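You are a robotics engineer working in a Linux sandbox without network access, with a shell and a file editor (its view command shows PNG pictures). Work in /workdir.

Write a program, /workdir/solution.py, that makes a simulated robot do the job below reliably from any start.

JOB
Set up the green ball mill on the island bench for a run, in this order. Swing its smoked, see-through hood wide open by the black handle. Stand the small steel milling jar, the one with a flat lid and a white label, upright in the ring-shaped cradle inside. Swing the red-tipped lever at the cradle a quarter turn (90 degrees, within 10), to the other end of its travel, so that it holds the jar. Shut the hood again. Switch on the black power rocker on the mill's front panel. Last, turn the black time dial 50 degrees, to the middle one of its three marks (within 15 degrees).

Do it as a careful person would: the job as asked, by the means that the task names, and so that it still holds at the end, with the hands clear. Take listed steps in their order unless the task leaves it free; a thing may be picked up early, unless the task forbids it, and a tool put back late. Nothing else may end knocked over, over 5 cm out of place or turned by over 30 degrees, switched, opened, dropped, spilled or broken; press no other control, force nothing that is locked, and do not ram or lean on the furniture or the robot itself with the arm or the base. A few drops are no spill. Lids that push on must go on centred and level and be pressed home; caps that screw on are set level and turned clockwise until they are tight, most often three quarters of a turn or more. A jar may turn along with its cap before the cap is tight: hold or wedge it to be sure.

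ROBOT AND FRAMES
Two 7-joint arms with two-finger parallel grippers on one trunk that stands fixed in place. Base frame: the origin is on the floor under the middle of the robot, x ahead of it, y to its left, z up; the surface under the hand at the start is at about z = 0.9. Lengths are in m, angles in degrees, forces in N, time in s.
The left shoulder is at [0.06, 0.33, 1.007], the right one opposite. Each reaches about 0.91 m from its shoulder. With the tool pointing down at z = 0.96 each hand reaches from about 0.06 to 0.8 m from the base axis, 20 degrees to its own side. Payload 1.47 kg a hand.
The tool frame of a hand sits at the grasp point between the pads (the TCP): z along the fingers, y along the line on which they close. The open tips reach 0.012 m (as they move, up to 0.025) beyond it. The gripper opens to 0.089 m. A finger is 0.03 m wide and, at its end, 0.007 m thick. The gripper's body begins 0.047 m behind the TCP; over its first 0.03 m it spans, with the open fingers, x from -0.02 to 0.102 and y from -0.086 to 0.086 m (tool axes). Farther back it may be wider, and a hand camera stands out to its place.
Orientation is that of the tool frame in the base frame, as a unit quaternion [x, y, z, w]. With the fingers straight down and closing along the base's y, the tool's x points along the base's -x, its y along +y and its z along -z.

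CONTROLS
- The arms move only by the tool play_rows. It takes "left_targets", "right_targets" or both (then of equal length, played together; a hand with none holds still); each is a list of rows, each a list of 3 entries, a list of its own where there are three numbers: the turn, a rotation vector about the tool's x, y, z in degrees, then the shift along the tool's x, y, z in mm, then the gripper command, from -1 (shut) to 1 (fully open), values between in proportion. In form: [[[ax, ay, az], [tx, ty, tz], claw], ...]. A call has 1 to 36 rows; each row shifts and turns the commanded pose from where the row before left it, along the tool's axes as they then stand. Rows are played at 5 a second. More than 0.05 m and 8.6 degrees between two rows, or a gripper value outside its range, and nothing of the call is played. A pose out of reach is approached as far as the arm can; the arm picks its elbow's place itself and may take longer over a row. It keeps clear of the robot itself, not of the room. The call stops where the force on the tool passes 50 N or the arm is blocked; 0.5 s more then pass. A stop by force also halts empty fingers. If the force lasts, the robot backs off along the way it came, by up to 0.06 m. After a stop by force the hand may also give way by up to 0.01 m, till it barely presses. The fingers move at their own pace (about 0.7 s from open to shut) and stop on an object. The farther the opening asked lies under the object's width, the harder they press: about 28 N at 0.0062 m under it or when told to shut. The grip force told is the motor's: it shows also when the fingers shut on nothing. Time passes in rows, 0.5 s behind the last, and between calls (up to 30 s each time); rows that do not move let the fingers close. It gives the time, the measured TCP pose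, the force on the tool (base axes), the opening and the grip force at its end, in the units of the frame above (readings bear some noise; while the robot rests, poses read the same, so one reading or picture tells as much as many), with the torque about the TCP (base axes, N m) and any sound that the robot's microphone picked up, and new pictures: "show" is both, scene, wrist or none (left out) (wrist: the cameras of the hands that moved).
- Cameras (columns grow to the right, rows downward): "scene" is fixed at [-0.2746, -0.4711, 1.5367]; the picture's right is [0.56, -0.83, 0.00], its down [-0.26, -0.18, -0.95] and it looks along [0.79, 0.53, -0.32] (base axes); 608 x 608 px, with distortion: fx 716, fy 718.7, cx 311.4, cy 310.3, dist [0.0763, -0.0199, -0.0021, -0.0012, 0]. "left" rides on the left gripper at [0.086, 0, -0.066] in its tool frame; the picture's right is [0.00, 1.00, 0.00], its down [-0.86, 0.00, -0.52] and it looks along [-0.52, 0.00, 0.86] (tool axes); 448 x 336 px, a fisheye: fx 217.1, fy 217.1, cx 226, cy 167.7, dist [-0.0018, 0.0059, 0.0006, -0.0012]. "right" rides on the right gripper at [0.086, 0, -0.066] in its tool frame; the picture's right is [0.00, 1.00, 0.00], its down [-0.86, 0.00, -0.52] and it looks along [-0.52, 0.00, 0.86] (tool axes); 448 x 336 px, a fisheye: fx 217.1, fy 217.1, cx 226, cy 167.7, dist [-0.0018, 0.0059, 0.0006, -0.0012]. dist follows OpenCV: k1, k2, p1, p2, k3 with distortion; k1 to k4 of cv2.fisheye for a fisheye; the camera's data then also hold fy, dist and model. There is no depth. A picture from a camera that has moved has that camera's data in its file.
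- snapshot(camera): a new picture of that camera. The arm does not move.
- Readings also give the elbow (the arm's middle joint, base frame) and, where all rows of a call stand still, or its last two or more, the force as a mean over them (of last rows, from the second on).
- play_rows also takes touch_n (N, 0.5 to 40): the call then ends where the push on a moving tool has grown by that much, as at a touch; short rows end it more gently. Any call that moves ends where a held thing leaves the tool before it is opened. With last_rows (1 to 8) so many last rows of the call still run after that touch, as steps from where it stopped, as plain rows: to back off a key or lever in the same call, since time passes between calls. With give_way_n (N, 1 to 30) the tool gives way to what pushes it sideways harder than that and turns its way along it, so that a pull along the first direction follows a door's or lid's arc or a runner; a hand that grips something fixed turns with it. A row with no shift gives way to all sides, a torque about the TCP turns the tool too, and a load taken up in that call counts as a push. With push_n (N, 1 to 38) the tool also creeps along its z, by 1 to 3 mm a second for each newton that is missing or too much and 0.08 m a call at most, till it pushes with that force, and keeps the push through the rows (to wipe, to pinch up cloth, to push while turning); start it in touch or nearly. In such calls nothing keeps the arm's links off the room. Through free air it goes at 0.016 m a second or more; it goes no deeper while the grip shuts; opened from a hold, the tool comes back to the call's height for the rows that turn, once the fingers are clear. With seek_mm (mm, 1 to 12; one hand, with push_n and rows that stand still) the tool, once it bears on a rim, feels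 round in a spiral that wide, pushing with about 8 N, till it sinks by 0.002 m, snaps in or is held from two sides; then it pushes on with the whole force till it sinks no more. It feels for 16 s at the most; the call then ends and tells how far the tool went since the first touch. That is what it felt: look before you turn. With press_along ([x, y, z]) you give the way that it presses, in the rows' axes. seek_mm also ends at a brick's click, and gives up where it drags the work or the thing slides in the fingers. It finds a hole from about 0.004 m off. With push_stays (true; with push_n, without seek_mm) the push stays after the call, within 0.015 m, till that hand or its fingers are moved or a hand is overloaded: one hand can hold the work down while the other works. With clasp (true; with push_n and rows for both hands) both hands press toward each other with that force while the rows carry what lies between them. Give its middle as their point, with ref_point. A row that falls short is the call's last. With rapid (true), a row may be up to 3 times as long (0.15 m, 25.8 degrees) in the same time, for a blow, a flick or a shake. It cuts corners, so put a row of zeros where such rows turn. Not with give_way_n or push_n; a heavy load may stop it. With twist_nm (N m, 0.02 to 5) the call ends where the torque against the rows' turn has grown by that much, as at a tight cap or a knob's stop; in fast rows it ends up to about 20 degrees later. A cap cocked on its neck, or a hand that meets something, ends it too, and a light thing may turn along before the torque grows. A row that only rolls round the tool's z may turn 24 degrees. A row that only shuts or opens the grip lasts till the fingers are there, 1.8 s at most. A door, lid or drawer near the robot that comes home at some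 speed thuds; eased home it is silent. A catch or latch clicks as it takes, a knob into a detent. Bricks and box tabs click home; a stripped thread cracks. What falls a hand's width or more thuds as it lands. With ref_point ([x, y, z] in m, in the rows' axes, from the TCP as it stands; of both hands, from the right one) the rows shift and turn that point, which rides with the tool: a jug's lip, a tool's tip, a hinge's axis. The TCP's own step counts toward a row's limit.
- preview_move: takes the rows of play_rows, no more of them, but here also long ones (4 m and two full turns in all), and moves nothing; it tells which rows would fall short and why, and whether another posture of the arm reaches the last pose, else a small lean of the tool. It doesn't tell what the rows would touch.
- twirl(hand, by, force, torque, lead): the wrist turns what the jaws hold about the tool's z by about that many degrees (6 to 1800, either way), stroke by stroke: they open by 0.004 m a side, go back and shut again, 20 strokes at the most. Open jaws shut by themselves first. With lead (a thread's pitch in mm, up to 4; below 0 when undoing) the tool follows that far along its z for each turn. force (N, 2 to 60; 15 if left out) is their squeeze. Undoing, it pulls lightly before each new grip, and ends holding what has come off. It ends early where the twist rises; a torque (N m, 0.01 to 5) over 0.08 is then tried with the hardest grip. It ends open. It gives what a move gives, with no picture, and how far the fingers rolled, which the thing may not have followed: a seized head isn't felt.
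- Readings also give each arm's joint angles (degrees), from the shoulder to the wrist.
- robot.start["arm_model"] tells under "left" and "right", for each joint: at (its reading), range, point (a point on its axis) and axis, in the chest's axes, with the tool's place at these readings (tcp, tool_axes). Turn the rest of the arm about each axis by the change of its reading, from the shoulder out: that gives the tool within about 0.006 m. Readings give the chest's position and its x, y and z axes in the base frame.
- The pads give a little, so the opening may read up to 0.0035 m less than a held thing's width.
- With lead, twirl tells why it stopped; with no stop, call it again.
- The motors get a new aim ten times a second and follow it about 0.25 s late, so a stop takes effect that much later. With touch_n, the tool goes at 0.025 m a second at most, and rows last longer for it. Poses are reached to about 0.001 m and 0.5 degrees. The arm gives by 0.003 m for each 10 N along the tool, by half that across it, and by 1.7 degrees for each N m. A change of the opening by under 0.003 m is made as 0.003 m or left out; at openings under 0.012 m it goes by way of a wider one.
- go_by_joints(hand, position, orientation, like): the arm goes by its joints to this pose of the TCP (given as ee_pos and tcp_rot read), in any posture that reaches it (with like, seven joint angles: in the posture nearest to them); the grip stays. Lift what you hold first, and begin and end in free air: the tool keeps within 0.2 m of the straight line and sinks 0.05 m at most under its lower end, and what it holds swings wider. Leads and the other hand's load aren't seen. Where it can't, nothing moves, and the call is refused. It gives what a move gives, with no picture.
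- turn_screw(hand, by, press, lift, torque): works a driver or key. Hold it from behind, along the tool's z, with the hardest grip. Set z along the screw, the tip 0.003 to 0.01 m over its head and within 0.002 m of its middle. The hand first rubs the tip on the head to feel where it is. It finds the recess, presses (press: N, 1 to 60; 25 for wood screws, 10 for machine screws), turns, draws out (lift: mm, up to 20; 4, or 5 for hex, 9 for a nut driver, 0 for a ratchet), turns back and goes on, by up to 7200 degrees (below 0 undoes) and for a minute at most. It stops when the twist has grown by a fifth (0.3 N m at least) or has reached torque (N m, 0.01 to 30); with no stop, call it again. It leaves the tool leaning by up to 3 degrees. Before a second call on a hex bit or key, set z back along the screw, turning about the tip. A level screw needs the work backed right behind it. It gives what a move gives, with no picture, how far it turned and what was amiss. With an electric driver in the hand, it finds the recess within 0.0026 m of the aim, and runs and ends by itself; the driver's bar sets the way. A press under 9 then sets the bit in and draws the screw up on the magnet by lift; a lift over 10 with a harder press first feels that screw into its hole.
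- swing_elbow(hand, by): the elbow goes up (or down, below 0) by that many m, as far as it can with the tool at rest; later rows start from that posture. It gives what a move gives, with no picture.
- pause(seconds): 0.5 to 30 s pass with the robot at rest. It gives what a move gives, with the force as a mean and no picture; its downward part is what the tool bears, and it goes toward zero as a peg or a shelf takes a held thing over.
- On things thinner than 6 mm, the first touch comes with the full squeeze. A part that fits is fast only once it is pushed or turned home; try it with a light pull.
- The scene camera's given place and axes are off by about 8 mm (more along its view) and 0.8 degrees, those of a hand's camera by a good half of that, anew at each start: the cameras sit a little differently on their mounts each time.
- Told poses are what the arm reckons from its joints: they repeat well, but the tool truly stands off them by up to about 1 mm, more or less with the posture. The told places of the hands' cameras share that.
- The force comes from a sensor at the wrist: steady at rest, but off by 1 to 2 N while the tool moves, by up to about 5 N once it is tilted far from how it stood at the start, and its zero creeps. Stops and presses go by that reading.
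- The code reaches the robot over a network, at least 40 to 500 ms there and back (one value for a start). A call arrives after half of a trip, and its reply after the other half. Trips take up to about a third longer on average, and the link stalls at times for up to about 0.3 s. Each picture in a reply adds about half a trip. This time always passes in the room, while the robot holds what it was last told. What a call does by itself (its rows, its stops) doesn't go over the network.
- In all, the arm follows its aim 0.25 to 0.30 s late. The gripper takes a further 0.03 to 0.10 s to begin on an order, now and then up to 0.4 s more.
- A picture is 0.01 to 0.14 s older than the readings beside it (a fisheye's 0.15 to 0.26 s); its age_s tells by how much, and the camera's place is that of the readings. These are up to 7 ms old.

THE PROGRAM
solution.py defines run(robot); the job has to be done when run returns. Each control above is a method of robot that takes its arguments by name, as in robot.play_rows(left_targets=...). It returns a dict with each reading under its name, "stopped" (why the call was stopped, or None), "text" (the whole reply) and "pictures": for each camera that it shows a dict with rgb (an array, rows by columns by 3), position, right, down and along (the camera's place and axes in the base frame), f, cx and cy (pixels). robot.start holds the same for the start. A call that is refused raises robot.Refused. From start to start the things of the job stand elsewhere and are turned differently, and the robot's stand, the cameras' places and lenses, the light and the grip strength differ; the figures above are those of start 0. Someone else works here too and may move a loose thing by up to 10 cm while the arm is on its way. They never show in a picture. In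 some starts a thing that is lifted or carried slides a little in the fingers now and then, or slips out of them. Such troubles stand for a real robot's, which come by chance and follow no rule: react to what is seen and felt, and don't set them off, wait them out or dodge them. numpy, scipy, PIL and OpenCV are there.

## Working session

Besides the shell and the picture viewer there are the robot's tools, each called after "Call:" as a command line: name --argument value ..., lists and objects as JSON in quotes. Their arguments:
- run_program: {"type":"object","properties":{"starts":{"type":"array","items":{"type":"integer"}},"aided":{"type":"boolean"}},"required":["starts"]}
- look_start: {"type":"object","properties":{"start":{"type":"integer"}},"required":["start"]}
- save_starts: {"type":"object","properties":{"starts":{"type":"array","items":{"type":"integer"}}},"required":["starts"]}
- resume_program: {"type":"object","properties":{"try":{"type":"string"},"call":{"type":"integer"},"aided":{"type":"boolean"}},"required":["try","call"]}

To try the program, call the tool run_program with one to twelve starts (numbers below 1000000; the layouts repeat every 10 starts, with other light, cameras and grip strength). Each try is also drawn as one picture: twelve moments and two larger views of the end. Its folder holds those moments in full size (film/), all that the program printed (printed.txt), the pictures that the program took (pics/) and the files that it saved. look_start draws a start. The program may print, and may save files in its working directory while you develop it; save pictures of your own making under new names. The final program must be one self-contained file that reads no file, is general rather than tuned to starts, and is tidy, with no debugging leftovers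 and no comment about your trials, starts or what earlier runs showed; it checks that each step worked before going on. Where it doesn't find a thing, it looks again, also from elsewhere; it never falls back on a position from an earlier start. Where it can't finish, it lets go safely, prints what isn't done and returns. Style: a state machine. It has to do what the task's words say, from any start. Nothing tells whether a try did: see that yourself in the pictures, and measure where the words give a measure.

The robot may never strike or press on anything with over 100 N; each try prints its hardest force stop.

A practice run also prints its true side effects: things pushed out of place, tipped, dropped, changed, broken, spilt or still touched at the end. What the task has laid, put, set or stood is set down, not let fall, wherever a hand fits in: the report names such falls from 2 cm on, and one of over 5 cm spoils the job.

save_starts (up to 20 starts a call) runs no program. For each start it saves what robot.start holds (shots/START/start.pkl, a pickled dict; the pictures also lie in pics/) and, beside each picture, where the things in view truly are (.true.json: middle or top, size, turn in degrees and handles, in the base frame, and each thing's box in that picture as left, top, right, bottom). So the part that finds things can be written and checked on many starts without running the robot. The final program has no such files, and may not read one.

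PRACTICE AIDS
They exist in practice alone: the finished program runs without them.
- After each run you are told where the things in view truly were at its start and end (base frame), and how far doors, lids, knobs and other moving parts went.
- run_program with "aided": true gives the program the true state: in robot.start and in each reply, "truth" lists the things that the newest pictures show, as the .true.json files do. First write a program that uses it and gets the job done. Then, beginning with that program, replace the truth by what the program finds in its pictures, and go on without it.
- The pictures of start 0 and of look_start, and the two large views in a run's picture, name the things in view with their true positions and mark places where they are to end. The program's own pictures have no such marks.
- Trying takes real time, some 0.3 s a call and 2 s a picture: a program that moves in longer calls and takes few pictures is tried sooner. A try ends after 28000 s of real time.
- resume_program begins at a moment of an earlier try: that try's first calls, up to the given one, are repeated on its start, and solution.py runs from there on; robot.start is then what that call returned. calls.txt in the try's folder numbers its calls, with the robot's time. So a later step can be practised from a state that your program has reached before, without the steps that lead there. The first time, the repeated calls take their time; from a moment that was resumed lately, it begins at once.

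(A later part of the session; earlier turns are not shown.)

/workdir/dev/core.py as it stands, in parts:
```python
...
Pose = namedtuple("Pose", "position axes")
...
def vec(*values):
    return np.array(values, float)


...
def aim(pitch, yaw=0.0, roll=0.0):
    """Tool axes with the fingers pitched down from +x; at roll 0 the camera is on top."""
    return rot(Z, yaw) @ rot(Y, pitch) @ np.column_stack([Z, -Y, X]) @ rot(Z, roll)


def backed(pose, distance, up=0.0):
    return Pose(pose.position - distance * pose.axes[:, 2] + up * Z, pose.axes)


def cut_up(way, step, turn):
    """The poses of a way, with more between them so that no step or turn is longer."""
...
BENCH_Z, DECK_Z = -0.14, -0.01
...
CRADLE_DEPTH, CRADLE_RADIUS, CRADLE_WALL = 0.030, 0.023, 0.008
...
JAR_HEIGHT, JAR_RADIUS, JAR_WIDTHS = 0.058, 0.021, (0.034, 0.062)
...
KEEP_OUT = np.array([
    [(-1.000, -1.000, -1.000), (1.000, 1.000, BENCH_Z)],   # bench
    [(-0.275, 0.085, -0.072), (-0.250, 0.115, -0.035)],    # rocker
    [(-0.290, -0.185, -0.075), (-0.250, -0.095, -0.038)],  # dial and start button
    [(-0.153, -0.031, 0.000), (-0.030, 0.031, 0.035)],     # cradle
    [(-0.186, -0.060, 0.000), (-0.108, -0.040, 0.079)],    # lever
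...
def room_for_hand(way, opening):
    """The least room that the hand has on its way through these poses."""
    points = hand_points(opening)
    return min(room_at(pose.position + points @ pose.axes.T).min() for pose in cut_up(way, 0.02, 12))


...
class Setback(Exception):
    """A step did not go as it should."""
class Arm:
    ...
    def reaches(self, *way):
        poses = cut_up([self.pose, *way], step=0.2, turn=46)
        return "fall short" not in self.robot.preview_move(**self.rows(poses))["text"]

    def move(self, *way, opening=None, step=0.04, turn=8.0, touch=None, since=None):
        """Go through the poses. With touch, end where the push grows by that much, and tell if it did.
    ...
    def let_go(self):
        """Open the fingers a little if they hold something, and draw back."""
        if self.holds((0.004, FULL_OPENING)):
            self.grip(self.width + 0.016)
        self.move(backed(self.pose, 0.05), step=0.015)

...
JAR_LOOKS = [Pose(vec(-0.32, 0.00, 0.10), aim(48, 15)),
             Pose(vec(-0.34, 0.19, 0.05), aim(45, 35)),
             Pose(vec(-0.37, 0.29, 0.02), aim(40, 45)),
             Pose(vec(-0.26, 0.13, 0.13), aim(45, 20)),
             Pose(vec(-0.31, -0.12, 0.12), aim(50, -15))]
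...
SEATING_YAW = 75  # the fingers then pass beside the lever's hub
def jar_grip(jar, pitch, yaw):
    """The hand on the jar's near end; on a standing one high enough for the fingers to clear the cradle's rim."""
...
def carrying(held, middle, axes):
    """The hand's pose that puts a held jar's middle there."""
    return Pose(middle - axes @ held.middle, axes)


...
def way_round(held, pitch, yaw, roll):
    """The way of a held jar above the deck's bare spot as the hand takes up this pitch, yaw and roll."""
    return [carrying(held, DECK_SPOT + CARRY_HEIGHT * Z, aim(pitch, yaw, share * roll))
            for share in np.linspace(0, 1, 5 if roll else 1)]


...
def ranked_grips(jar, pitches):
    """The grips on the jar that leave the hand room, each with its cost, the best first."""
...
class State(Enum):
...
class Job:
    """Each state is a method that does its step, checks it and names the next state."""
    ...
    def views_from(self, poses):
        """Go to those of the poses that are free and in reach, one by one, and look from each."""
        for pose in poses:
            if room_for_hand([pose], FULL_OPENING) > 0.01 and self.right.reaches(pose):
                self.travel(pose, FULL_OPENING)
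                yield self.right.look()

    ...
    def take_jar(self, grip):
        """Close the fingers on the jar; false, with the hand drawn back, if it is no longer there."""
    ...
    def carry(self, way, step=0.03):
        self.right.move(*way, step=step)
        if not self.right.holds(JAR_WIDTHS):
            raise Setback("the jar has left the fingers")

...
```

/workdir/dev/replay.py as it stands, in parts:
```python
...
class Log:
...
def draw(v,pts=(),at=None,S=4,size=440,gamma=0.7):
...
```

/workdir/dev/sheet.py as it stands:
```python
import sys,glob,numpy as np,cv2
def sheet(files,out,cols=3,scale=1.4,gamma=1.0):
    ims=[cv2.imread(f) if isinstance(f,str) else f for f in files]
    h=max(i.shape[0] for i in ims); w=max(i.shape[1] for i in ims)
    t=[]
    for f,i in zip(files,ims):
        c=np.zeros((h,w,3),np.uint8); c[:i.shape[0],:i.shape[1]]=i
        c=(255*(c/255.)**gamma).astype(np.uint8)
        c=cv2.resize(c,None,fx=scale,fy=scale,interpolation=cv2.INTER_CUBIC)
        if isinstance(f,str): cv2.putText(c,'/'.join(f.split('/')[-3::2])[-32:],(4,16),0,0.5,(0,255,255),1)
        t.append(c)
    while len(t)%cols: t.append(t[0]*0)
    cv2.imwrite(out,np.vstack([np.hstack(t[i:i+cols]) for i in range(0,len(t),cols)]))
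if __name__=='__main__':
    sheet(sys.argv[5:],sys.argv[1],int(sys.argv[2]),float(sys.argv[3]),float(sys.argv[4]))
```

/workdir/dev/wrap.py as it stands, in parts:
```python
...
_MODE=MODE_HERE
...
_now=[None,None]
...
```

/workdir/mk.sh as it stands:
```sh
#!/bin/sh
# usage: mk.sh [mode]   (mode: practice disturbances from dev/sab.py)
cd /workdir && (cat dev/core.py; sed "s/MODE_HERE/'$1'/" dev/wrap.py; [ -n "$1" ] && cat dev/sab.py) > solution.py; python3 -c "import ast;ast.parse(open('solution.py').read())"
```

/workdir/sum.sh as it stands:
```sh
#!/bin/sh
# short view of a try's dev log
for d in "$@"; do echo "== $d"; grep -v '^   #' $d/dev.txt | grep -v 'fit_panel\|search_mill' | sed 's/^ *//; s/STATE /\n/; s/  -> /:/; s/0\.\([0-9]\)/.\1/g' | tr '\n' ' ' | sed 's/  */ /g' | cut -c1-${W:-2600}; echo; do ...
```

```bash
cd /workdir && cat > dev/sab.py <<'E'

def _sabotage(p):
    """Practice only: let the jar go in an awkward pose, to exercise the recovery."""
    import os
    rng=np.random.default_rng(int.from_bytes(os.urandom(4),'little'))
    done=[0]; carry=Job.carry; pick=Job.pick_jar
    mode=_MODE.split('+')[0]
    def pick45(s):
        if done[0]: return pick(s)
        for _,grip in ranked_grips(s.jar,(45,)):
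            if s.right.reaches(backed(jar_grip(s.jar,grip.pitch,grip.yaw),-0.01)):
                _now[0]='PICK_JAR'
                return State.SEAT_JAR if s.take_jar(grip) else State.FIND_JAR
        return pick(s)
    if mode.startswith('lay'): Job.pick_jar=pick45
    def bad(s,way,step=0.03):
        arm=s.right
        if done[0] or _now[0]!='SEAT_JAR': return carry(s,way,step)
        done[0]=1
        if mode=='drop':      # anywhere on the way, at speed
            seat=carrying(s.held,s.cradle+(JAR_HEIGHT/2+CRADLE_DEPTH+0.014)*Z,aim(s.grip.pitch,SEATING_YAW))
            full=cut_up([arm.pose,*way,Pose(seat.position+0.07*Y,seat.axes),seat],step,8)
            k=int(rng.integers(2,len(full)-1))
            if k>25: arm.move(*full[1:k-10],step=0.05,turn=8.5); full=[arm.pose]+full[k-10:]; k=11
            rows=arm.rows(full[:k+3])
            for r in rows['right_targets'][k-1:]: r[2]=0.25
            print('SAB drop at',np.round(full[k].position,3))
            arm.reading=p.play_rows(**{'right_targets':rows['right_targets'][:36]}); arm.grip(0)
        else:                  # laid on its side at a chosen place and heading
            deck=mode=='laydeck' or mode=='lay' and rng.random()<0.5
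            arm.move(*way); q=90-s.grip.pitch
            for _ in range(40):
                yaw=rng.uniform(-40,100); roll=rng.choice([-180,180])
                place=vec(rng.uniform(-.19,-.11),rng.uniform(.09,.16),DECK_Z+JAR_RADIUS) if deck else vec(rng.uniform(-.355,-.325),rng.uniform(0.0,.30),BENCH_Z+JAR_RADIUS)
                axes=aim(q,yaw,roll); turning=way_round(s.held,q,25,roll)
                via=[] if deck else [carrying(s.held,vec(-.36,place[1],0.05),aim(q,25,roll))]
                via+=[carrying(s.held,place+0.03*Z,axes),carrying(s.held,place,axes)]
                if room_for_hand(turning+via,0.06)>0.003 and arm.reaches(*turning,*via): break
            else: print('SAB no plan'); return
            arm.move(*turning,*via[:-1]); arm.move(backed(via[-1],0,up=-0.008),step=0.003,touch=5)
            print('SAB lay',np.round(place,3),np.round(axes@s.held.axis,2))
            arm.let_go()
            if 'pics' in _MODE:
                _now[0]='PICS'; print('STATE PICS')
                list(s.views_from(JAR_LOOKS+[backed(Pose(place,aim(a,b)),0.12,up=0.04) for a,b in ((42,30),(42,65),(60,-5))]))
        raise Setback('SAB let go')
    Job.carry=bad
    if 'full' not in _MODE:
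        Job.swing_lever=lambda s:(print('SAB seated'),State.DONE)[1]
    if 'pics' in _MODE:
        chk=Job.check_cradle
        Job.check_cradle=lambda s:State.DONE if done[0] else chk(s)
E
./mk.sh lay+pics
```

```text
(no output)
```

Call:
run_program --starts '[50,52,53,55,59]' --aided true

```text
start 50: the program ran to its end; ended at 143 s after 78 calls; force stops 0; side effects: none; picture: runs/012_start50/film.png
truly, at the start (base frame, m): mill hood middle [0.612, -0.09, 1.103], turned to -0.0 degrees (shut 0.0, open 80.0); milling jar middle [0.424, 0.217, 0.929], turned -30.0 degrees; ball mill power switch middle [0.456, 0.01, 0.987], turned to -7.0 degrees (shut -7.0, open 7.0); ball mill time dial middle [0.45, -0.2, 0.984], turned to -0.0 degrees (shut 0.0, open 100.0); pellet press pump handle middle [0.519, 0.27, 1.182], turned to -0.0 degrees (shut 0.0, open 30.0); ball mill start button middle [0.458, -0.262, 0.986], slid to -0.0 (shut 0.0, open 0.003); pellet press release valve middle [0.456, 0.35, 0.957], turned to 90.0 degrees (shut 0.0, open 90.0); powder vial middle [0.393, -0.33, 0.93], turned -90.0 degrees; stirring rod middle [0.34, 0.35, 0.903], turned -88.0 degrees; pellet press ram middle [0.6, 0.41, 1.016], slid to -0.0 (shut 0.0, open 0.012); micro spatula middle [0.36, -0.174, 0.901], turned -84.0 degrees; pellet die middle [0.37, 0.6, 0.935], turned -90.0 degrees; lab balance tare button middle [0.476, -0.63, 0.961], slid to -0.0 (shut 0.0, open 0.002); balance pan middle [0.596, -0.57, 0.993], turned -90.0 degrees
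truly, at the end (base frame, m): mill hood middle [0.765, -0.09, 1.159], turned to 80.0 degrees (shut 0.0, open 80.0); milling jar middle [0.512, 0.196, 0.929], turned -29.0 degrees; mill cradle top [0.6, -0.09, 1.044], turned -90.0 degrees; mill jar clamp middle [0.576, -0.14, 1.111], turned to 0.0 degrees (shut 0.0, open 90.0); ball mill power switch middle [0.456, 0.01, 0.987], turned to -7.0 degrees (shut -7.0, open 7.0); ball mill time dial middle [0.45, -0.2, 0.984], turned to -0.0 degrees (shut 0.0, open 100.0); pellet press pump handle middle [0.519, 0.27, 1.182], turned to -0.0 degrees (shut 0.0, open 30.0); pellet press release valve middle [0.456, 0.35, 0.957], turned to 90.0 degrees (shut 0.0, open 90.0); stirring rod middle [0.34, 0.35, 0.903], turned -88.0 degrees; mill arm middle [0.608, -0.098, 1.052], slid to 0.0 (shut -0.008, open 0.008); pellet press ram middle [0.6, 0.41, 1.016], slid to -0.0 (shut 0.0, open 0.012); micro spatula middle [0.36, -0.174, 0.901], turned -84.0 degrees; ball mill start button middle [0.458, -0.262, 0.986], slid to -0.0 (shut 0.0, open 0.003); pellet die middle [0.37, 0.6, 0.935], turned -90.0 degrees
truly, parts that move: mill hood turns from 0 (shut) to 80 (open) degrees: -0 at the start, -0 to 80 on the way, 80 at the end; ball mill power switch turns from -7 (shut) to 7 (open) degrees: -7 at the start, -7 to -7 on the way, -7 at the end; ball mill time dial turns from 0 (shut) to 100 (open) degrees: -0 at the start, -0 to -0 on the way, -0 at the end; pellet press pump handle turns from 0 (shut) to 30 (open) degrees: -0 at the start, -0 to -0 on the way, -0 at the end; ball mill start button slides from 0 (shut) to 3 (open) mm: -0 at the start, -0 to -0 on the way, -0 at the end; pellet press release valve turns from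 0 (shut) to 90 (open) degrees: 90 at the start, 90 to 90 on the way, 90 at the end; pellet press ram slides from 0 (shut) to 12 (open) mm: -0 at the start, -0 to -0 on the way, -0 at the end; lab balance tare button slides from 0 (shut) to 2 (open) mm: -0 at the start, -0 to -0 on the way, -0 at the end
Could not turn the jar upright: no grip on the jar is free and in reach
Could not turn the jar upright: no grip on the jar is free and in reach
Could not turn the jar upright: no grip on the jar is free and in reach
Could not turn the jar upright: no grip on the jar is free and in reach
Not done: stand the jar in the cradle, swing the lever, shut the hood, switch on the power, turn the time dial.
calls 78 cpu 27.6

start 52: the program ran to its end; ended at 132 s after 79 calls; force stops 0; side effects: jar tipped; picture: runs/012_start52/film.png
truly, at the start (base frame, m): mill hood middle [0.562, -0.09, 1.103], turned to -0.0 degrees (shut 0.0, open 80.0); milling jar middle [0.333, 0.063, 0.929], turned 78.0 degrees; ball mill power switch middle [0.406, 0.01, 0.987], turned to -7.0 degrees (shut -7.0, open 7.0); ball mill time dial middle [0.4, -0.2, 0.984], turned to -0.0 degrees (shut 0.0, open 100.0); pellet press pump handle middle [0.469, 0.27, 1.182], turned to -0.0 degrees (shut 0.0, open 30.0); ball mill start button middle [0.408, -0.262, 0.986], slid to -0.0 (shut 0.0, open 0.003); pellet press release valve middle [0.406, 0.35, 0.957], turned to 90.0 degrees (shut 0.0, open 90.0); powder vial middle [0.31, -0.402, 0.93], turned -90.0 degrees; pellet press ram middle [0.55, 0.41, 1.016], slid to -0.0 (shut 0.0, open 0.012); stirring rod middle [0.29, 0.35, 0.903], turned -88.0 degrees; micro spatula middle [0.31, -0.174, 0.901], turned -84.0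 degrees; balance pan middle [0.546, -0.57, 0.993], turned -90.0 degrees; pellet die middle [0.32, 0.6, 0.935], turned -90.0 degrees; lab balance tare button middle [0.426, -0.63, 0.961], slid to -0.0 (shut 0.0, open 0.002); lab balance side door middle [0.545, -0.671, 1.092], slid to 0.0 (shut 0.0, open 0.108)
truly, at the end (base frame, m): mill hood middle [0.715, -0.09, 1.159], turned to 80.0 degrees (shut 0.0, open 80.0); milling jar middle [0.505, 0.053, 1.051], turned -56.0 degrees; mill cradle top [0.55, -0.09, 1.044], turned -90.0 degrees; mill jar clamp middle [0.526, -0.14, 1.111], turned to 0.0 degrees (shut 0.0, open 90.0); ball mill power switch middle [0.406, 0.01, 0.987], turned to -7.0 degrees (shut -7.0, open 7.0); ball mill time dial middle [0.4, -0.2, 0.984], turned to -0.0 degrees (shut 0.0, open 100.0); pellet press pump handle middle [0.469, 0.27, 1.182], turned to -0.0 degrees (shut 0.0, open 30.0); mill arm middle [0.558, -0.098, 1.052], slid to 0.0 (shut -0.008, open 0.008); pellet press release valve middle [0.406, 0.35, 0.957], turned to 90.0 degrees (shut 0.0, open 90.0); ball mill start button middle [0.408, -0.262, 0.986], slid to -0.0 (shut 0.0, open 0.003); micro spatula middle [0.31, -0.174, 0.901], turned -84.0 degrees; pellet die middle [0.32, 0.6, 0.935], turned -90.0 degrees; pellet press ram middle [0.55, 0.41, 1.016], slid to -0.0 (shut 0.0, open 0.012); stirring rod middle [0.29, 0.35, 0.903], turned -88.0 degrees
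truly, parts that move: mill hood turns from 0 (shut) to 80 (open) degrees: -0 at the start, -0 to 80 on the way, 80 at the end; ball mill power switch turns from -7 (shut) to 7 (open) degrees: -7 at the start, -7 to -7 on the way, -7 at the end; ball mill time dial turns from 0 (shut) to 100 (open) degrees: -0 at the start, -0 to -0 on the way, -0 at the end; pellet press pump handle turns from 0 (shut) to 30 (open) degrees: -0 at the start, -0 to -0 on the way, -0 at the end; ball mill start button slides from 0 (shut) to 3 (open) mm: -0 at the start, -0 to -0 on the way, -0 at the end; pellet press release valve turns from 0 (shut) to 90 (open) degrees: 90 at the start, 90 to 90 on the way, 90 at the end; pellet press ram slides from 0 (shut) to 12 (open) mm: -0 at the start, -0 to -0 on the way, -0 at the end; lab balance tare button slides from 0 (shut) to 2 (open) mm: -0 at the start, -0 to -0 on the way, -0 at the end
SAB lay [-0.172  0.141  0.011] [-0.79 -0.61 -0.  ]
Could not stand the jar in the cradle: SAB let go
The mill is set up for a run.
calls 79 cpu 12.8

start 53: the program ran to its end; ended at 91 s after 51 calls; force stops 0; side effects: none; picture: runs/012_start53/film.png
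truly, at the start (base frame, m): mill hood middle [0.562, -0.04, 1.103], turned to -0.0 degrees (shut 0.0, open 80.0); milling jar middle [0.328, 0.162, 0.929], turned -78.0 degrees; ball mill power switch middle [0.406, 0.06, 0.987], turned to -7.0 degrees (shut -7.0, open 7.0); ball mill time dial middle [0.4, -0.15, 0.984], turned to -0.0 degrees (shut 0.0, open 100.0); pellet press pump handle middle [0.469, 0.32, 1.182], turned to -0.0 degrees (shut 0.0, open 30.0); pellet press ram middle [0.55, 0.46, 1.016], slid to -0.0 (shut 0.0, open 0.012); ball mill start button middle [0.408, -0.212, 0.986], slid to -0.0 (shut 0.0, open 0.003); pellet press release valve middle [0.406, 0.4, 0.957], turned to 90.0 degrees (shut 0.0, open 90.0); powder vial middle [0.31, -0.448, 0.93], turned -90.0 degrees; stirring rod middle [0.29, 0.4, 0.903], turned -88.0 degrees; balance pan middle [0.546, -0.52, 0.993], turned -90.0 degrees; lab balance tare button middle [0.426, -0.58, 0.961], slid to -0.0 (shut 0.0, open 0.002); lab balance side door middle [0.545, -0.621, 1.092], slid to 0.0 (shut 0.0, open 0.108); micro spatula middle [0.31, -0.124, 0.901], turned -84.0 degrees
truly, at the end (base frame, m): mill hood middle [0.715, -0.04, 1.159], turned to 80.0 degrees (shut 0.0, open 80.0); milling jar middle [0.551, -0.041, 1.073], turned -49.0 degrees; mill jar clamp middle [0.526, -0.09, 1.111], turned to 0.0 degrees (shut 0.0, open 90.0); ball mill power switch middle [0.406, 0.06, 0.987], turned to -7.0 degrees (shut -7.0, open 7.0); ball mill time dial middle [0.4, -0.15, 0.984], turned to -0.0 degrees (shut 0.0, open 100.0); mill arm middle [0.558, -0.048, 1.052], slid to 0.0 (shut -0.008, open 0.008); ball mill start button middle [0.408, -0.212, 0.986], slid to -0.0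 (shut 0.0, open 0.003); pellet press pump handle middle [0.469, 0.32, 1.182], turned to -0.0 degrees (shut 0.0, open 30.0); micro spatula middle [0.31, -0.124, 0.901], turned -84.0 degrees; pellet press release valve middle [0.406, 0.4, 0.957], turned to 90.0 degrees (shut 0.0, open 90.0); stirring rod middle [0.29, 0.4, 0.903], turned -88.0 degrees; pellet press ram middle [0.55, 0.46, 1.016], slid to -0.0 (shut 0.0, open 0.012)
truly, parts that move: mill hood turns from 0 (shut) to 80 (open) degrees: -0 at the start, -0 to 80 on the way, 80 at the end; ball mill power switch turns from -7 (shut) to 7 (open) degrees: -7 at the start, -7 to -7 on the way, -7 at the end; ball mill time dial turns from 0 (shut) to 100 (open) degrees: -0 at the start, -0 to -0 on the way, -0 at the end; pellet press pump handle turns from 0 (shut) to 30 (open) degrees: -0 at the start, -0 to -0 on the way, -0 at the end; pellet press ram slides from 0 (shut) to 12 (open) mm: -0 at the start, -0 to -0 on the way, -0 at the end; ball mill start button slides from 0 (shut) to 3 (open) mm: -0 at the start, -0 to -0 on the way, -0 at the end; pellet press release valve turns from 0 (shut) to 90 (open) degrees: 90 at the start, 90 to 90 on the way, 90 at the end; lab balance tare button slides from 0 (shut) to 2 (open) mm: -0 at the start, -0 to -0 on the way, -0 at the end
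SAB no plan
The mill is set up for a run.
calls 51 cpu 7.7

start 55: the program ran to its end; ended at 123 s after 77 calls; force stops 0; side effects: jar tipped; picture: runs/012_start55/film.png
truly, at the start (base frame, m): mill hood middle [0.612, -0.09, 1.103], turned to -0.0 degrees (shut 0.0, open 80.0); milling jar middle [0.418, 0.268, 0.929], turned -31.0 degrees; ball mill power switch middle [0.456, 0.01, 0.987], turned to -7.0 degrees (shut -7.0, open 7.0); ball mill time dial middle [0.45, -0.2, 0.984], turned to 0.0 degrees (shut 0.0, open 100.0); pellet press pump handle middle [0.519, 0.27, 1.182], turned to -0.0 degrees (shut 0.0, open 30.0); ball mill start button middle [0.458, -0.262, 0.986], slid to -0.0 (shut 0.0, open 0.003); pellet press release valve middle [0.456, 0.35, 0.957], turned to 90.0 degrees (shut 0.0, open 90.0); powder vial middle [0.36, -0.396, 0.93], turned -90.0 degrees; stirring rod middle [0.34, 0.35, 0.903], turned -88.0 degrees; pellet press ram middle [0.6, 0.41, 1.016], slid to -0.0 (shut 0.0, open 0.012); micro spatula middle [0.36, -0.174, 0.901], turned -84.0 degrees; pellet die middle [0.37, 0.6, 0.935], turned -90.0 degrees; lab balance tare button middle [0.476, -0.63, 0.961], slid to -0.0 (shut 0.0, open 0.002); balance pan middle [0.596, -0.57, 0.993], turned -90.0 degrees
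truly, at the end (base frame, m): mill hood middle [0.765, -0.09, 1.159], turned to 80.0 degrees (shut 0.0, open 80.0); milling jar middle [0.558, 0.03, 1.051], turned 113.0 degrees; mill cradle top [0.6, -0.09, 1.044], turned -90.0 degrees; mill jar clamp middle [0.576, -0.14, 1.111], turned to 0.0 degrees (shut 0.0, open 90.0); ball mill power switch middle [0.456, 0.01, 0.987], turned to -7.0 degrees (shut -7.0, open 7.0); ball mill time dial middle [0.45, -0.2, 0.984], turned to 0.0 degrees (shut 0.0, open 100.0); pellet press pump handle middle [0.519, 0.27, 1.182], turned to -0.0 degrees (shut 0.0, open 30.0); mill arm middle [0.608, -0.098, 1.052], slid to 0.0 (shut -0.008, open 0.008); ball mill start button middle [0.458, -0.262, 0.986], slid to -0.0 (shut 0.0, open 0.003); micro spatula middle [0.36, -0.174, 0.901], turned -84.0 degrees; pellet press release valve middle [0.456, 0.35, 0.957], turned to 90.0 degrees (shut 0.0, open 90.0); pellet die middle [0.37, 0.6, 0.935], turned -90.0 degrees
truly, parts that move: mill hood turns from 0 (shut) to 80 (open) degrees: -0 at the start, -0 to 80 on the way, 80 at the end; ball mill power switch turns from -7 (shut) to 7 (open) degrees: -7 at the start, -7 to -7 on the way, -7 at the end; ball mill time dial turns from 0 (shut) to 100 (open) degrees: 0 at the start, 0 to 0 on the way, 0 at the end; pellet press pump handle turns from 0 (shut) to 30 (open) degrees: -0 at the start, -0 to -0 on the way, -0 at the end; ball mill start button slides from 0 (shut) to 3 (open) mm: -0 at the start, -0 to -0 on the way, -0 at the end; pellet press release valve turns from 0 (shut) to 90 (open) degrees: 90 at the start, 90 to 90 on the way, 90 at the end; pellet press ram slides from 0 (shut) to 12 (open) mm: -0 at the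 start, -0 to -0 on the way, -0 at the end; lab balance tare button slides from 0 (shut) to 2 (open) mm: -0 at the start, -0 to -0 on the way, -0 at the end
SAB lay [-0.166  0.119  0.011] [-0.93 -0.36  0.  ]
Could not stand the jar in the cradle: SAB let go
The mill is set up for a run.
calls 77 cpu 7.2

start 59: the program ran to its end; ended at 91 s after 49 calls; force stops 0; side effects: jar tipped; picture: runs/012_start59/film.png
truly, at the start (base frame, m): mill hood middle [0.612, -0.09, 1.103], turned to -0.0 degrees (shut 0.0, open 80.0); milling jar middle [0.394, 0.199, 0.929], turned 40.0 degrees; ball mill power switch middle [0.456, 0.01, 0.987], turned to -7.0 degrees (shut -7.0, open 7.0); ball mill time dial middle [0.45, -0.2, 0.984], turned to -0.0 degrees (shut 0.0, open 100.0); pellet press pump handle middle [0.519, 0.27, 1.182], turned to -0.0 degrees (shut 0.0, open 30.0); ball mill start button middle [0.458, -0.262, 0.986], slid to -0.0 (shut 0.0, open 0.003); pellet press release valve middle [0.456, 0.35, 0.957], turned to 90.0 degrees (shut 0.0, open 90.0); powder vial middle [0.36, -0.365, 0.93], turned -90.0 degrees; stirring rod middle [0.34, 0.35, 0.903], turned -88.0 degrees; pellet press ram middle [0.6, 0.41, 1.016], slid to -0.0 (shut 0.0, open 0.012); micro spatula middle [0.36, -0.174, 0.901], turned -84.0 degrees; pellet die middle [0.37, 0.6, 0.935], turned -90.0 degrees; lab balance tare button middle [0.476, -0.63, 0.961], slid to -0.0 (shut 0.0, open 0.002); balance pan middle [0.596, -0.57, 0.993], turned -90.0 degrees
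truly, at the end (base frame, m): mill hood middle [0.765, -0.09, 1.159], turned to 80.0 degrees (shut 0.0, open 80.0); milling jar middle [0.685, 0.05, 1.051], turned 17.0 degrees; mill cradle top [0.6, -0.09, 1.044], turned -90.0 degrees; mill jar clamp middle [0.576, -0.14, 1.111], turned to 0.0 degrees (shut 0.0, open 90.0); ball mill power switch middle [0.456, 0.01, 0.987], turned to -7.0 degrees (shut -7.0, open 7.0); ball mill time dial middle [0.45, -0.2, 0.984], turned to -0.0 degrees (shut 0.0, open 100.0); mill arm middle [0.608, -0.098, 1.052], slid to 0.0 (shut -0.008, open 0.008); pellet press pump handle middle [0.519, 0.27, 1.182], turned to -0.0 degrees (shut 0.0, open 30.0); ball mill start button middle [0.458, -0.262, 0.986], slid to -0.0 (shut 0.0, open 0.003); micro spatula middle [0.36, -0.174, 0.901], turned -84.0 degrees; pellet press release valve middle [0.456, 0.35, 0.957], turned to 90.0 degrees (shut 0.0, open 90.0); pellet press ram middle [0.6, 0.41, 1.016], slid to -0.0 (shut 0.0, open 0.012); stirring rod middle [0.34, 0.35, 0.903], turned -88.0 degrees; powder vial middle [0.36, -0.365, 0.93], turned -90.0 degrees; pellet die middle [0.37, 0.6, 0.935], turned -90.0 degrees
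truly, parts that move: mill hood turns from 0 (shut) to 80 (open) degrees: -0 at the start, -0 to 80 on the way, 80 at the end; ball mill power switch turns from -7 (shut) to 7 (open) degrees: -7 at the start, -7 to -7 on the way, -7 at the end; ball mill time dial turns from 0 (shut) to 100 (open) degrees: -0 at the start, -0 to -0 on the way, -0 at the end; pellet press pump handle turns from 0 (shut) to 30 (open) degrees: -0 at the start, -0 to -0 on the way, -0 at the end; ball mill start button slides from 0 (shut) to 3 (open) mm: -0 at the start, -0 to -0 on the way, -0 at the end; pellet press release valve turns from 0 (shut) to 90 (open) degrees: 90 at the start, 90 to 90 on the way, 90 at the end; pellet press ram slides from 0 (shut) to 12 (open) mm: -0 at the start, -0 to -0 on the way, -0 at the end; lab balance tare button slides from 0 (shut) to 2 (open) mm: -0 at the start, -0 to -0 on the way, -0 at the end
Could not stand the jar in the cradle: stopped in row 19 (right hand): the held thing left the tool; the commanded pose is now the measured one
The mill is set up for a run.
calls 49 cpu 7.3
```

View /workdir/runs/012_start50/film.png

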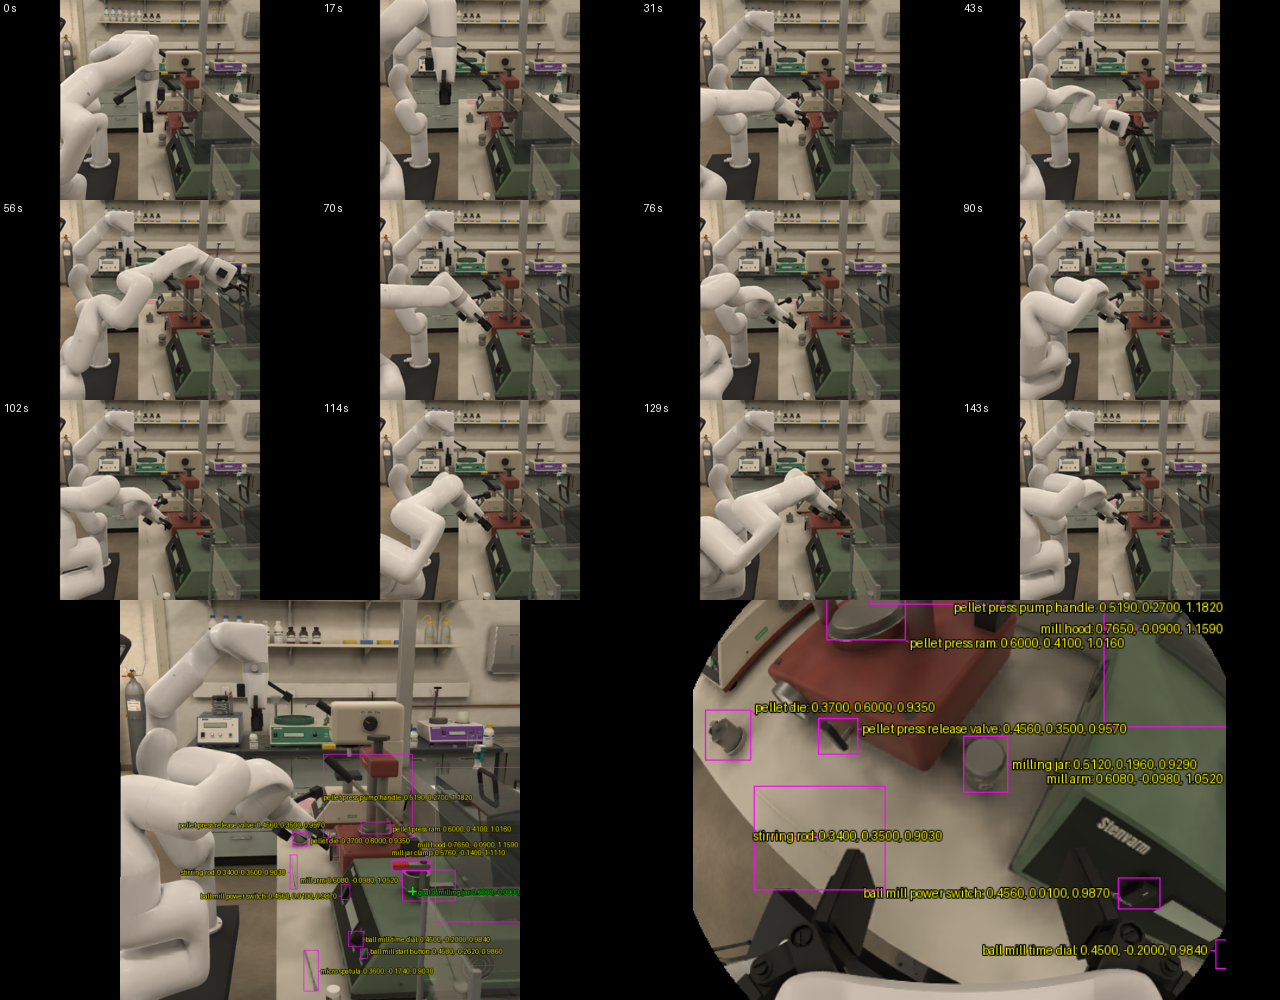

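View /workdir/runs/012_start59/film.png

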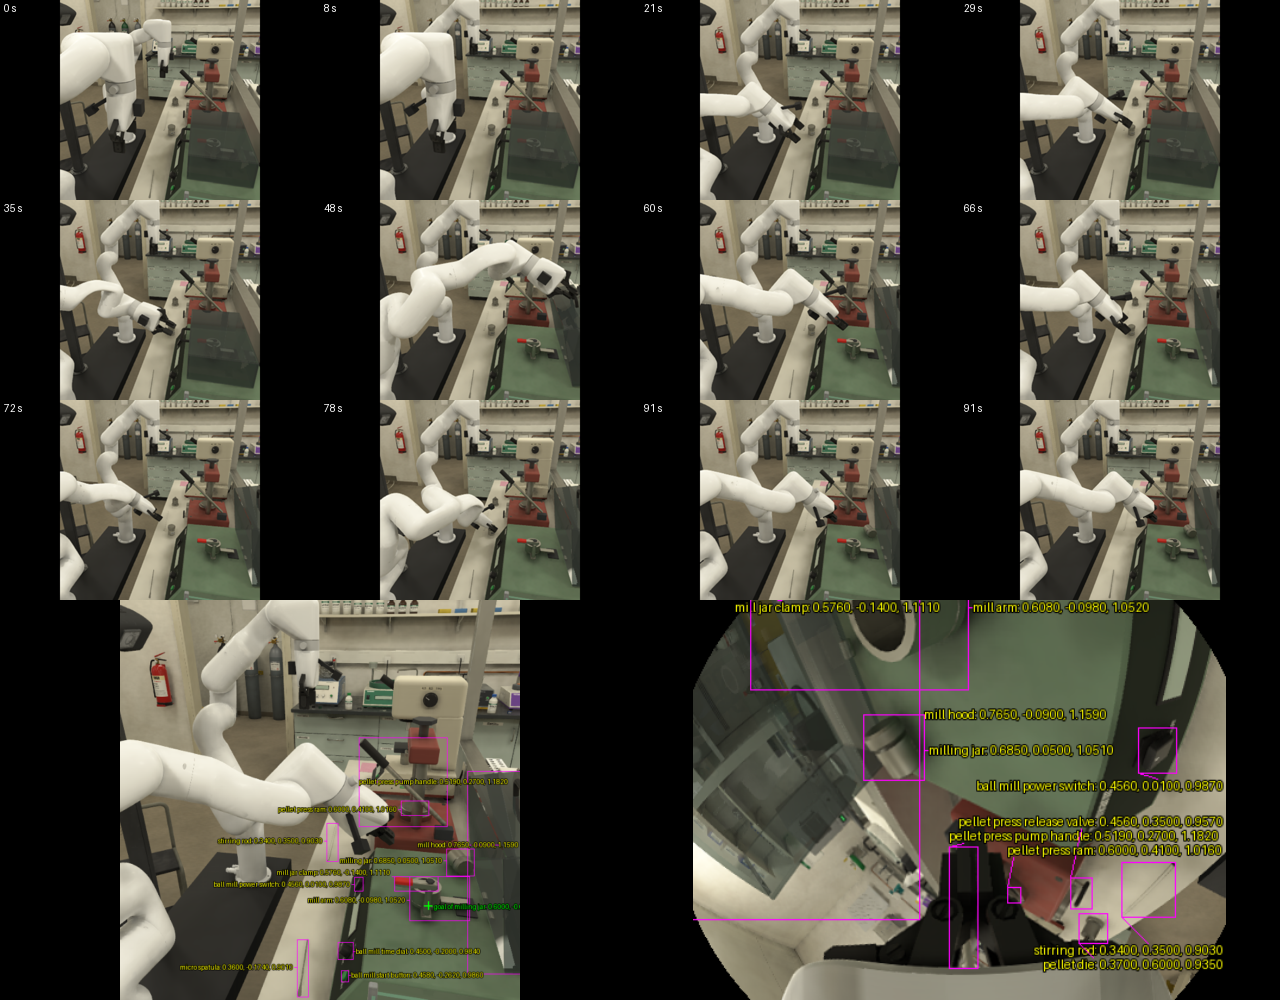

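```bash
cd /workdir && W=1500 ./sum.sh runs/012_start50; grep -A12 'STATE SEAT' runs/012_start59/dev.txt | cut -c1-250; python3 - <<'E'
import pickle
c=pickle.load(open('/workdir/runs/012_start59/log.pkl','rb'))
for n,(name,k,rep) in enumerate(c):
    if rep.get('stopped') and 'left the tool' in rep['stopped']: print(n,rep['text'])
E
```

```text
== runs/012_start50
 RAISE_HANDS FIND_MILL OPEN_HOOD hood_angle:-.750 hood_angle:79.750 CHECK_CRADLE empty_cradle:[-.1227 .0001 .004 ] FIND_JAR empty_cradle:[-.1221 .0003 .004 ] spot_jar:Jar([-.2991 .3046 -.111 ],[0. 0. 1.]) empty_cradle:[-.1221 .0003 .004 ] spot_jar:Jar([-.2991 .3069 -.111 ],[0. 0. 1.]) do take_jar ((45, 30, .078)) fit_jar (Jar([-.2998 .3072 -.111 ],[0. 0. 1.]), (.139)) shift [-.0007 .0003 0. ] FIND_JAR empty_cradle:None spot_jar:Jar([-.2113 .2845 -.111 ],[0. 0. 1.]) empty_cradle:None empty_cradle:None spot_jar:Jar([-.2113 .2846 -.111 ],[0. 0. 1.]) PICK_JAR TURN_JAR Could not turn the jar upright: no grip on the jar is free and in reach CHECK_CRADLE empty_cradle:[-.123 .0003 .004 ] FIND_JAR empty_cradle:[-.1224 .0007 .004 ] spot_jar:Jar([-.2176 .304 -.119 ],[-.93 -.38 0. ]) empty_cradle:[-.1224 .0007 .004 ] spot_jar:Jar([-.2124 .2845 -.111 ],[0. 0. 1.]) PICK_JAR TURN_JAR Could not turn the jar upright: no grip on the jar is free and in reach CHECK_CRADLE empty_cradle:[-.123 .0004 .004 ] FIND_JAR empty_cradle:[-.1228 .0003 .004 ] spot_jar:Jar([-.2189 .3048 -.119 ],[-.93 -.37 0. ]) empty_cradle:[-.1228 .0003 .004 ] spot_jar:Jar([-.2118 .2845 -.111 ],[0. 0. 1.]) PICK_JAR TURN_JAR Could not turn the jar upright: no grip on the jar is free and in reach CHECK_CRADLE empty_cradle:[-.1231 .0003 .004 ] FIND_JAR empty_cradle:[-.1222 .0005 .004 ] spot_jar:Jar([-.2187 .3053 -.119 ],[-.91 -.42 0. ]) empty_cradle:[-.1222 .0005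 .004 ] spot_jar:Jar([-.2123 .2848 -.111 ],[0. 0. 1.]) PICK_JAR TU

STATE SEAT_JAR 
   #45 r n17 t84.3 p[0.5559, 0.0322, 1.121] F[0.7, 0.0, -2.5] w0.0435 g26.2 q[-3, -3, 38, 114, 20, 25, -24] 
   #46 preview right hand would fall short: row 6, 7, 8, 9 (row 6: joint 7 at its end (1 is at the shoulder); short by 0.002 m and 4.0 degrees; another pos
   #48 r n30 t89.3 p[0.5438, 0.0202, 1.0961] F[0.3, -0.2, 0.1] w0.0 g15.5 q[-22, -8, 57, 120, -6, 20, 136] row 19 (right hand): the held thing left the tool
Could not stand the jar in the cradle: stopped in row 19 (right hand): the held thing left the tool; the commanded pose is now the measured one
   #49 r n5 t91.1 p[0.5117, 0.0053, 1.1317] F[0.3, 0.1, -0.1] w0.0 g15.9 q[-12, -18, 46, 123, 8, 26, 126] 
The mill is set up for a run.
48 time_s: 89.3
left_ee_pos: [0.2399, 0.4602, 1.33]
left_tcp_rot: [1.0, 0.002, -0.002, 0.001]
left_wrist_force: [0.1, 0.2, 0.0]
left_wrist_torque: [-0.03, 0.01, -0.01]
left_width: 0.0887
left_grip_force: 0.1
left_joint angles: [5.3, -25.6, -18.9, 72.3, -10.8, 131.9, -19.0]
left_elbow: [-0.02, 0.354, 1.2929]
right_ee_pos: [0.5438, 0.0202, 1.0961]
right_tcp_rot: [-0.635, 0.672, -0.119, 0.362]
right_wrist_force: [0.3, -0.2, 0.1]
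right_wrist_torque: [0.01, 0.03, 0.0]
right_width: 0.0
right_grip_force: 15.5
right_joint angles: [-21.8, -8.1, 57.1, 120.5, -6.2, 20.0, 136.0]
right_elbow: [0.064, -0.2841, 1.301]
right joints allow a turn about the tool's z of: [90.0, -320.0]
chest position: [0.0001, 0.0, 1.007]
chest axes: [[1.0, 0.0, 0.0], [0.0, 1.0, 0.0], [0.0, 0.0, 1.0]]
stopped in row 19 (right hand): the held thing left the tool; the commanded pose is now the measured one
```

```bash
cd /workdir && cat > dev/t16.py <<'E'
from replay import *
L=Log('runs/012_start50')
for n in L.R[5:]: v=L.views[n]; print(n,v.eye.round(3),v.axes[:,2].round(2))
def box(lo,hi,n=40):
    lo,hi=vec(*lo),vec(*hi); P=[]
    for a in range(3):
        o=[i for i in range(3) if i!=a]
        for u in (0,1):
            for w in (0,1):
                p=np.tile(lo,(n,1)); p[:,a]=np.linspace(lo[a],hi[a],n); p[:,o[0]]=(lo,hi)[u][o[0]]; p[:,o[1]]=(lo,hi)[w][o[1]]; P.append(p)
    return np.vstack(P)
ims=[]
for n in map(int,sys.argv[1:]):
    v=L.views[n]
    ims.append(draw(v,[box(*KEEP_OUT[6]),box(*KEEP_OUT[7]),np.vstack([box(*KEEP_OUT[8],10),box(*KEEP_OUT[9],10),box((-.293,.21,-.14),(0,.21,-.01))])],S=2))
if ims: cv2.imwrite('v/press.png',np.vstack([np.hstack(ims[i:i+2]) for i in range(0,len(ims),2)]))
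E
python3 dev/t16.py
```

```text
19 [-0.369  0.11   0.101] [ 0.68 -0.68 -0.25]
28 [-0.081  0.107  0.31 ] [ 0.63 -0.69 -0.36]
32 [-0.177  0.004  0.245] [ 0.27  0.09 -0.96]
35 [-0.301  0.006  0.208] [ 0.18  0.05 -0.98]
38 [-0.369  0.265  0.119] [ 0.25  0.14 -0.96]
41 [-0.326  0.291  0.085] [ 0.21  0.13 -0.97]
44 [-0.368  0.295  0.129] [ 0.22  0.22 -0.95]
47 [-0.281  0.245  0.119] [ 0.25  0.15 -0.96]
51 [-0.178  0.003  0.243] [ 0.27  0.11 -0.96]
54 [-0.301  0.008  0.208] [ 0.18  0.04 -0.98]
57 [-0.287  0.264  0.112] [ 0.24  0.15 -0.96]
61 [-0.177  0.004  0.245] [ 0.27  0.1  -0.96]
64 [-0.301  0.006  0.208] [ 0.18  0.05 -0.98]
67 [-0.288  0.265  0.11 ] [ 0.24  0.14 -0.96]
71 [-0.178  0.004  0.245] [ 0.27  0.1  -0.96]
74 [-0.301  0.006  0.208] [ 0.18  0.05 -0.98]
77 [-0.287  0.266  0.11 ] [ 0.25  0.15 -0.96]
```

```bash
cd /workdir && python3 dev/t16.py 35 38 47 44 >/dev/null
```

```text
(no output)
```

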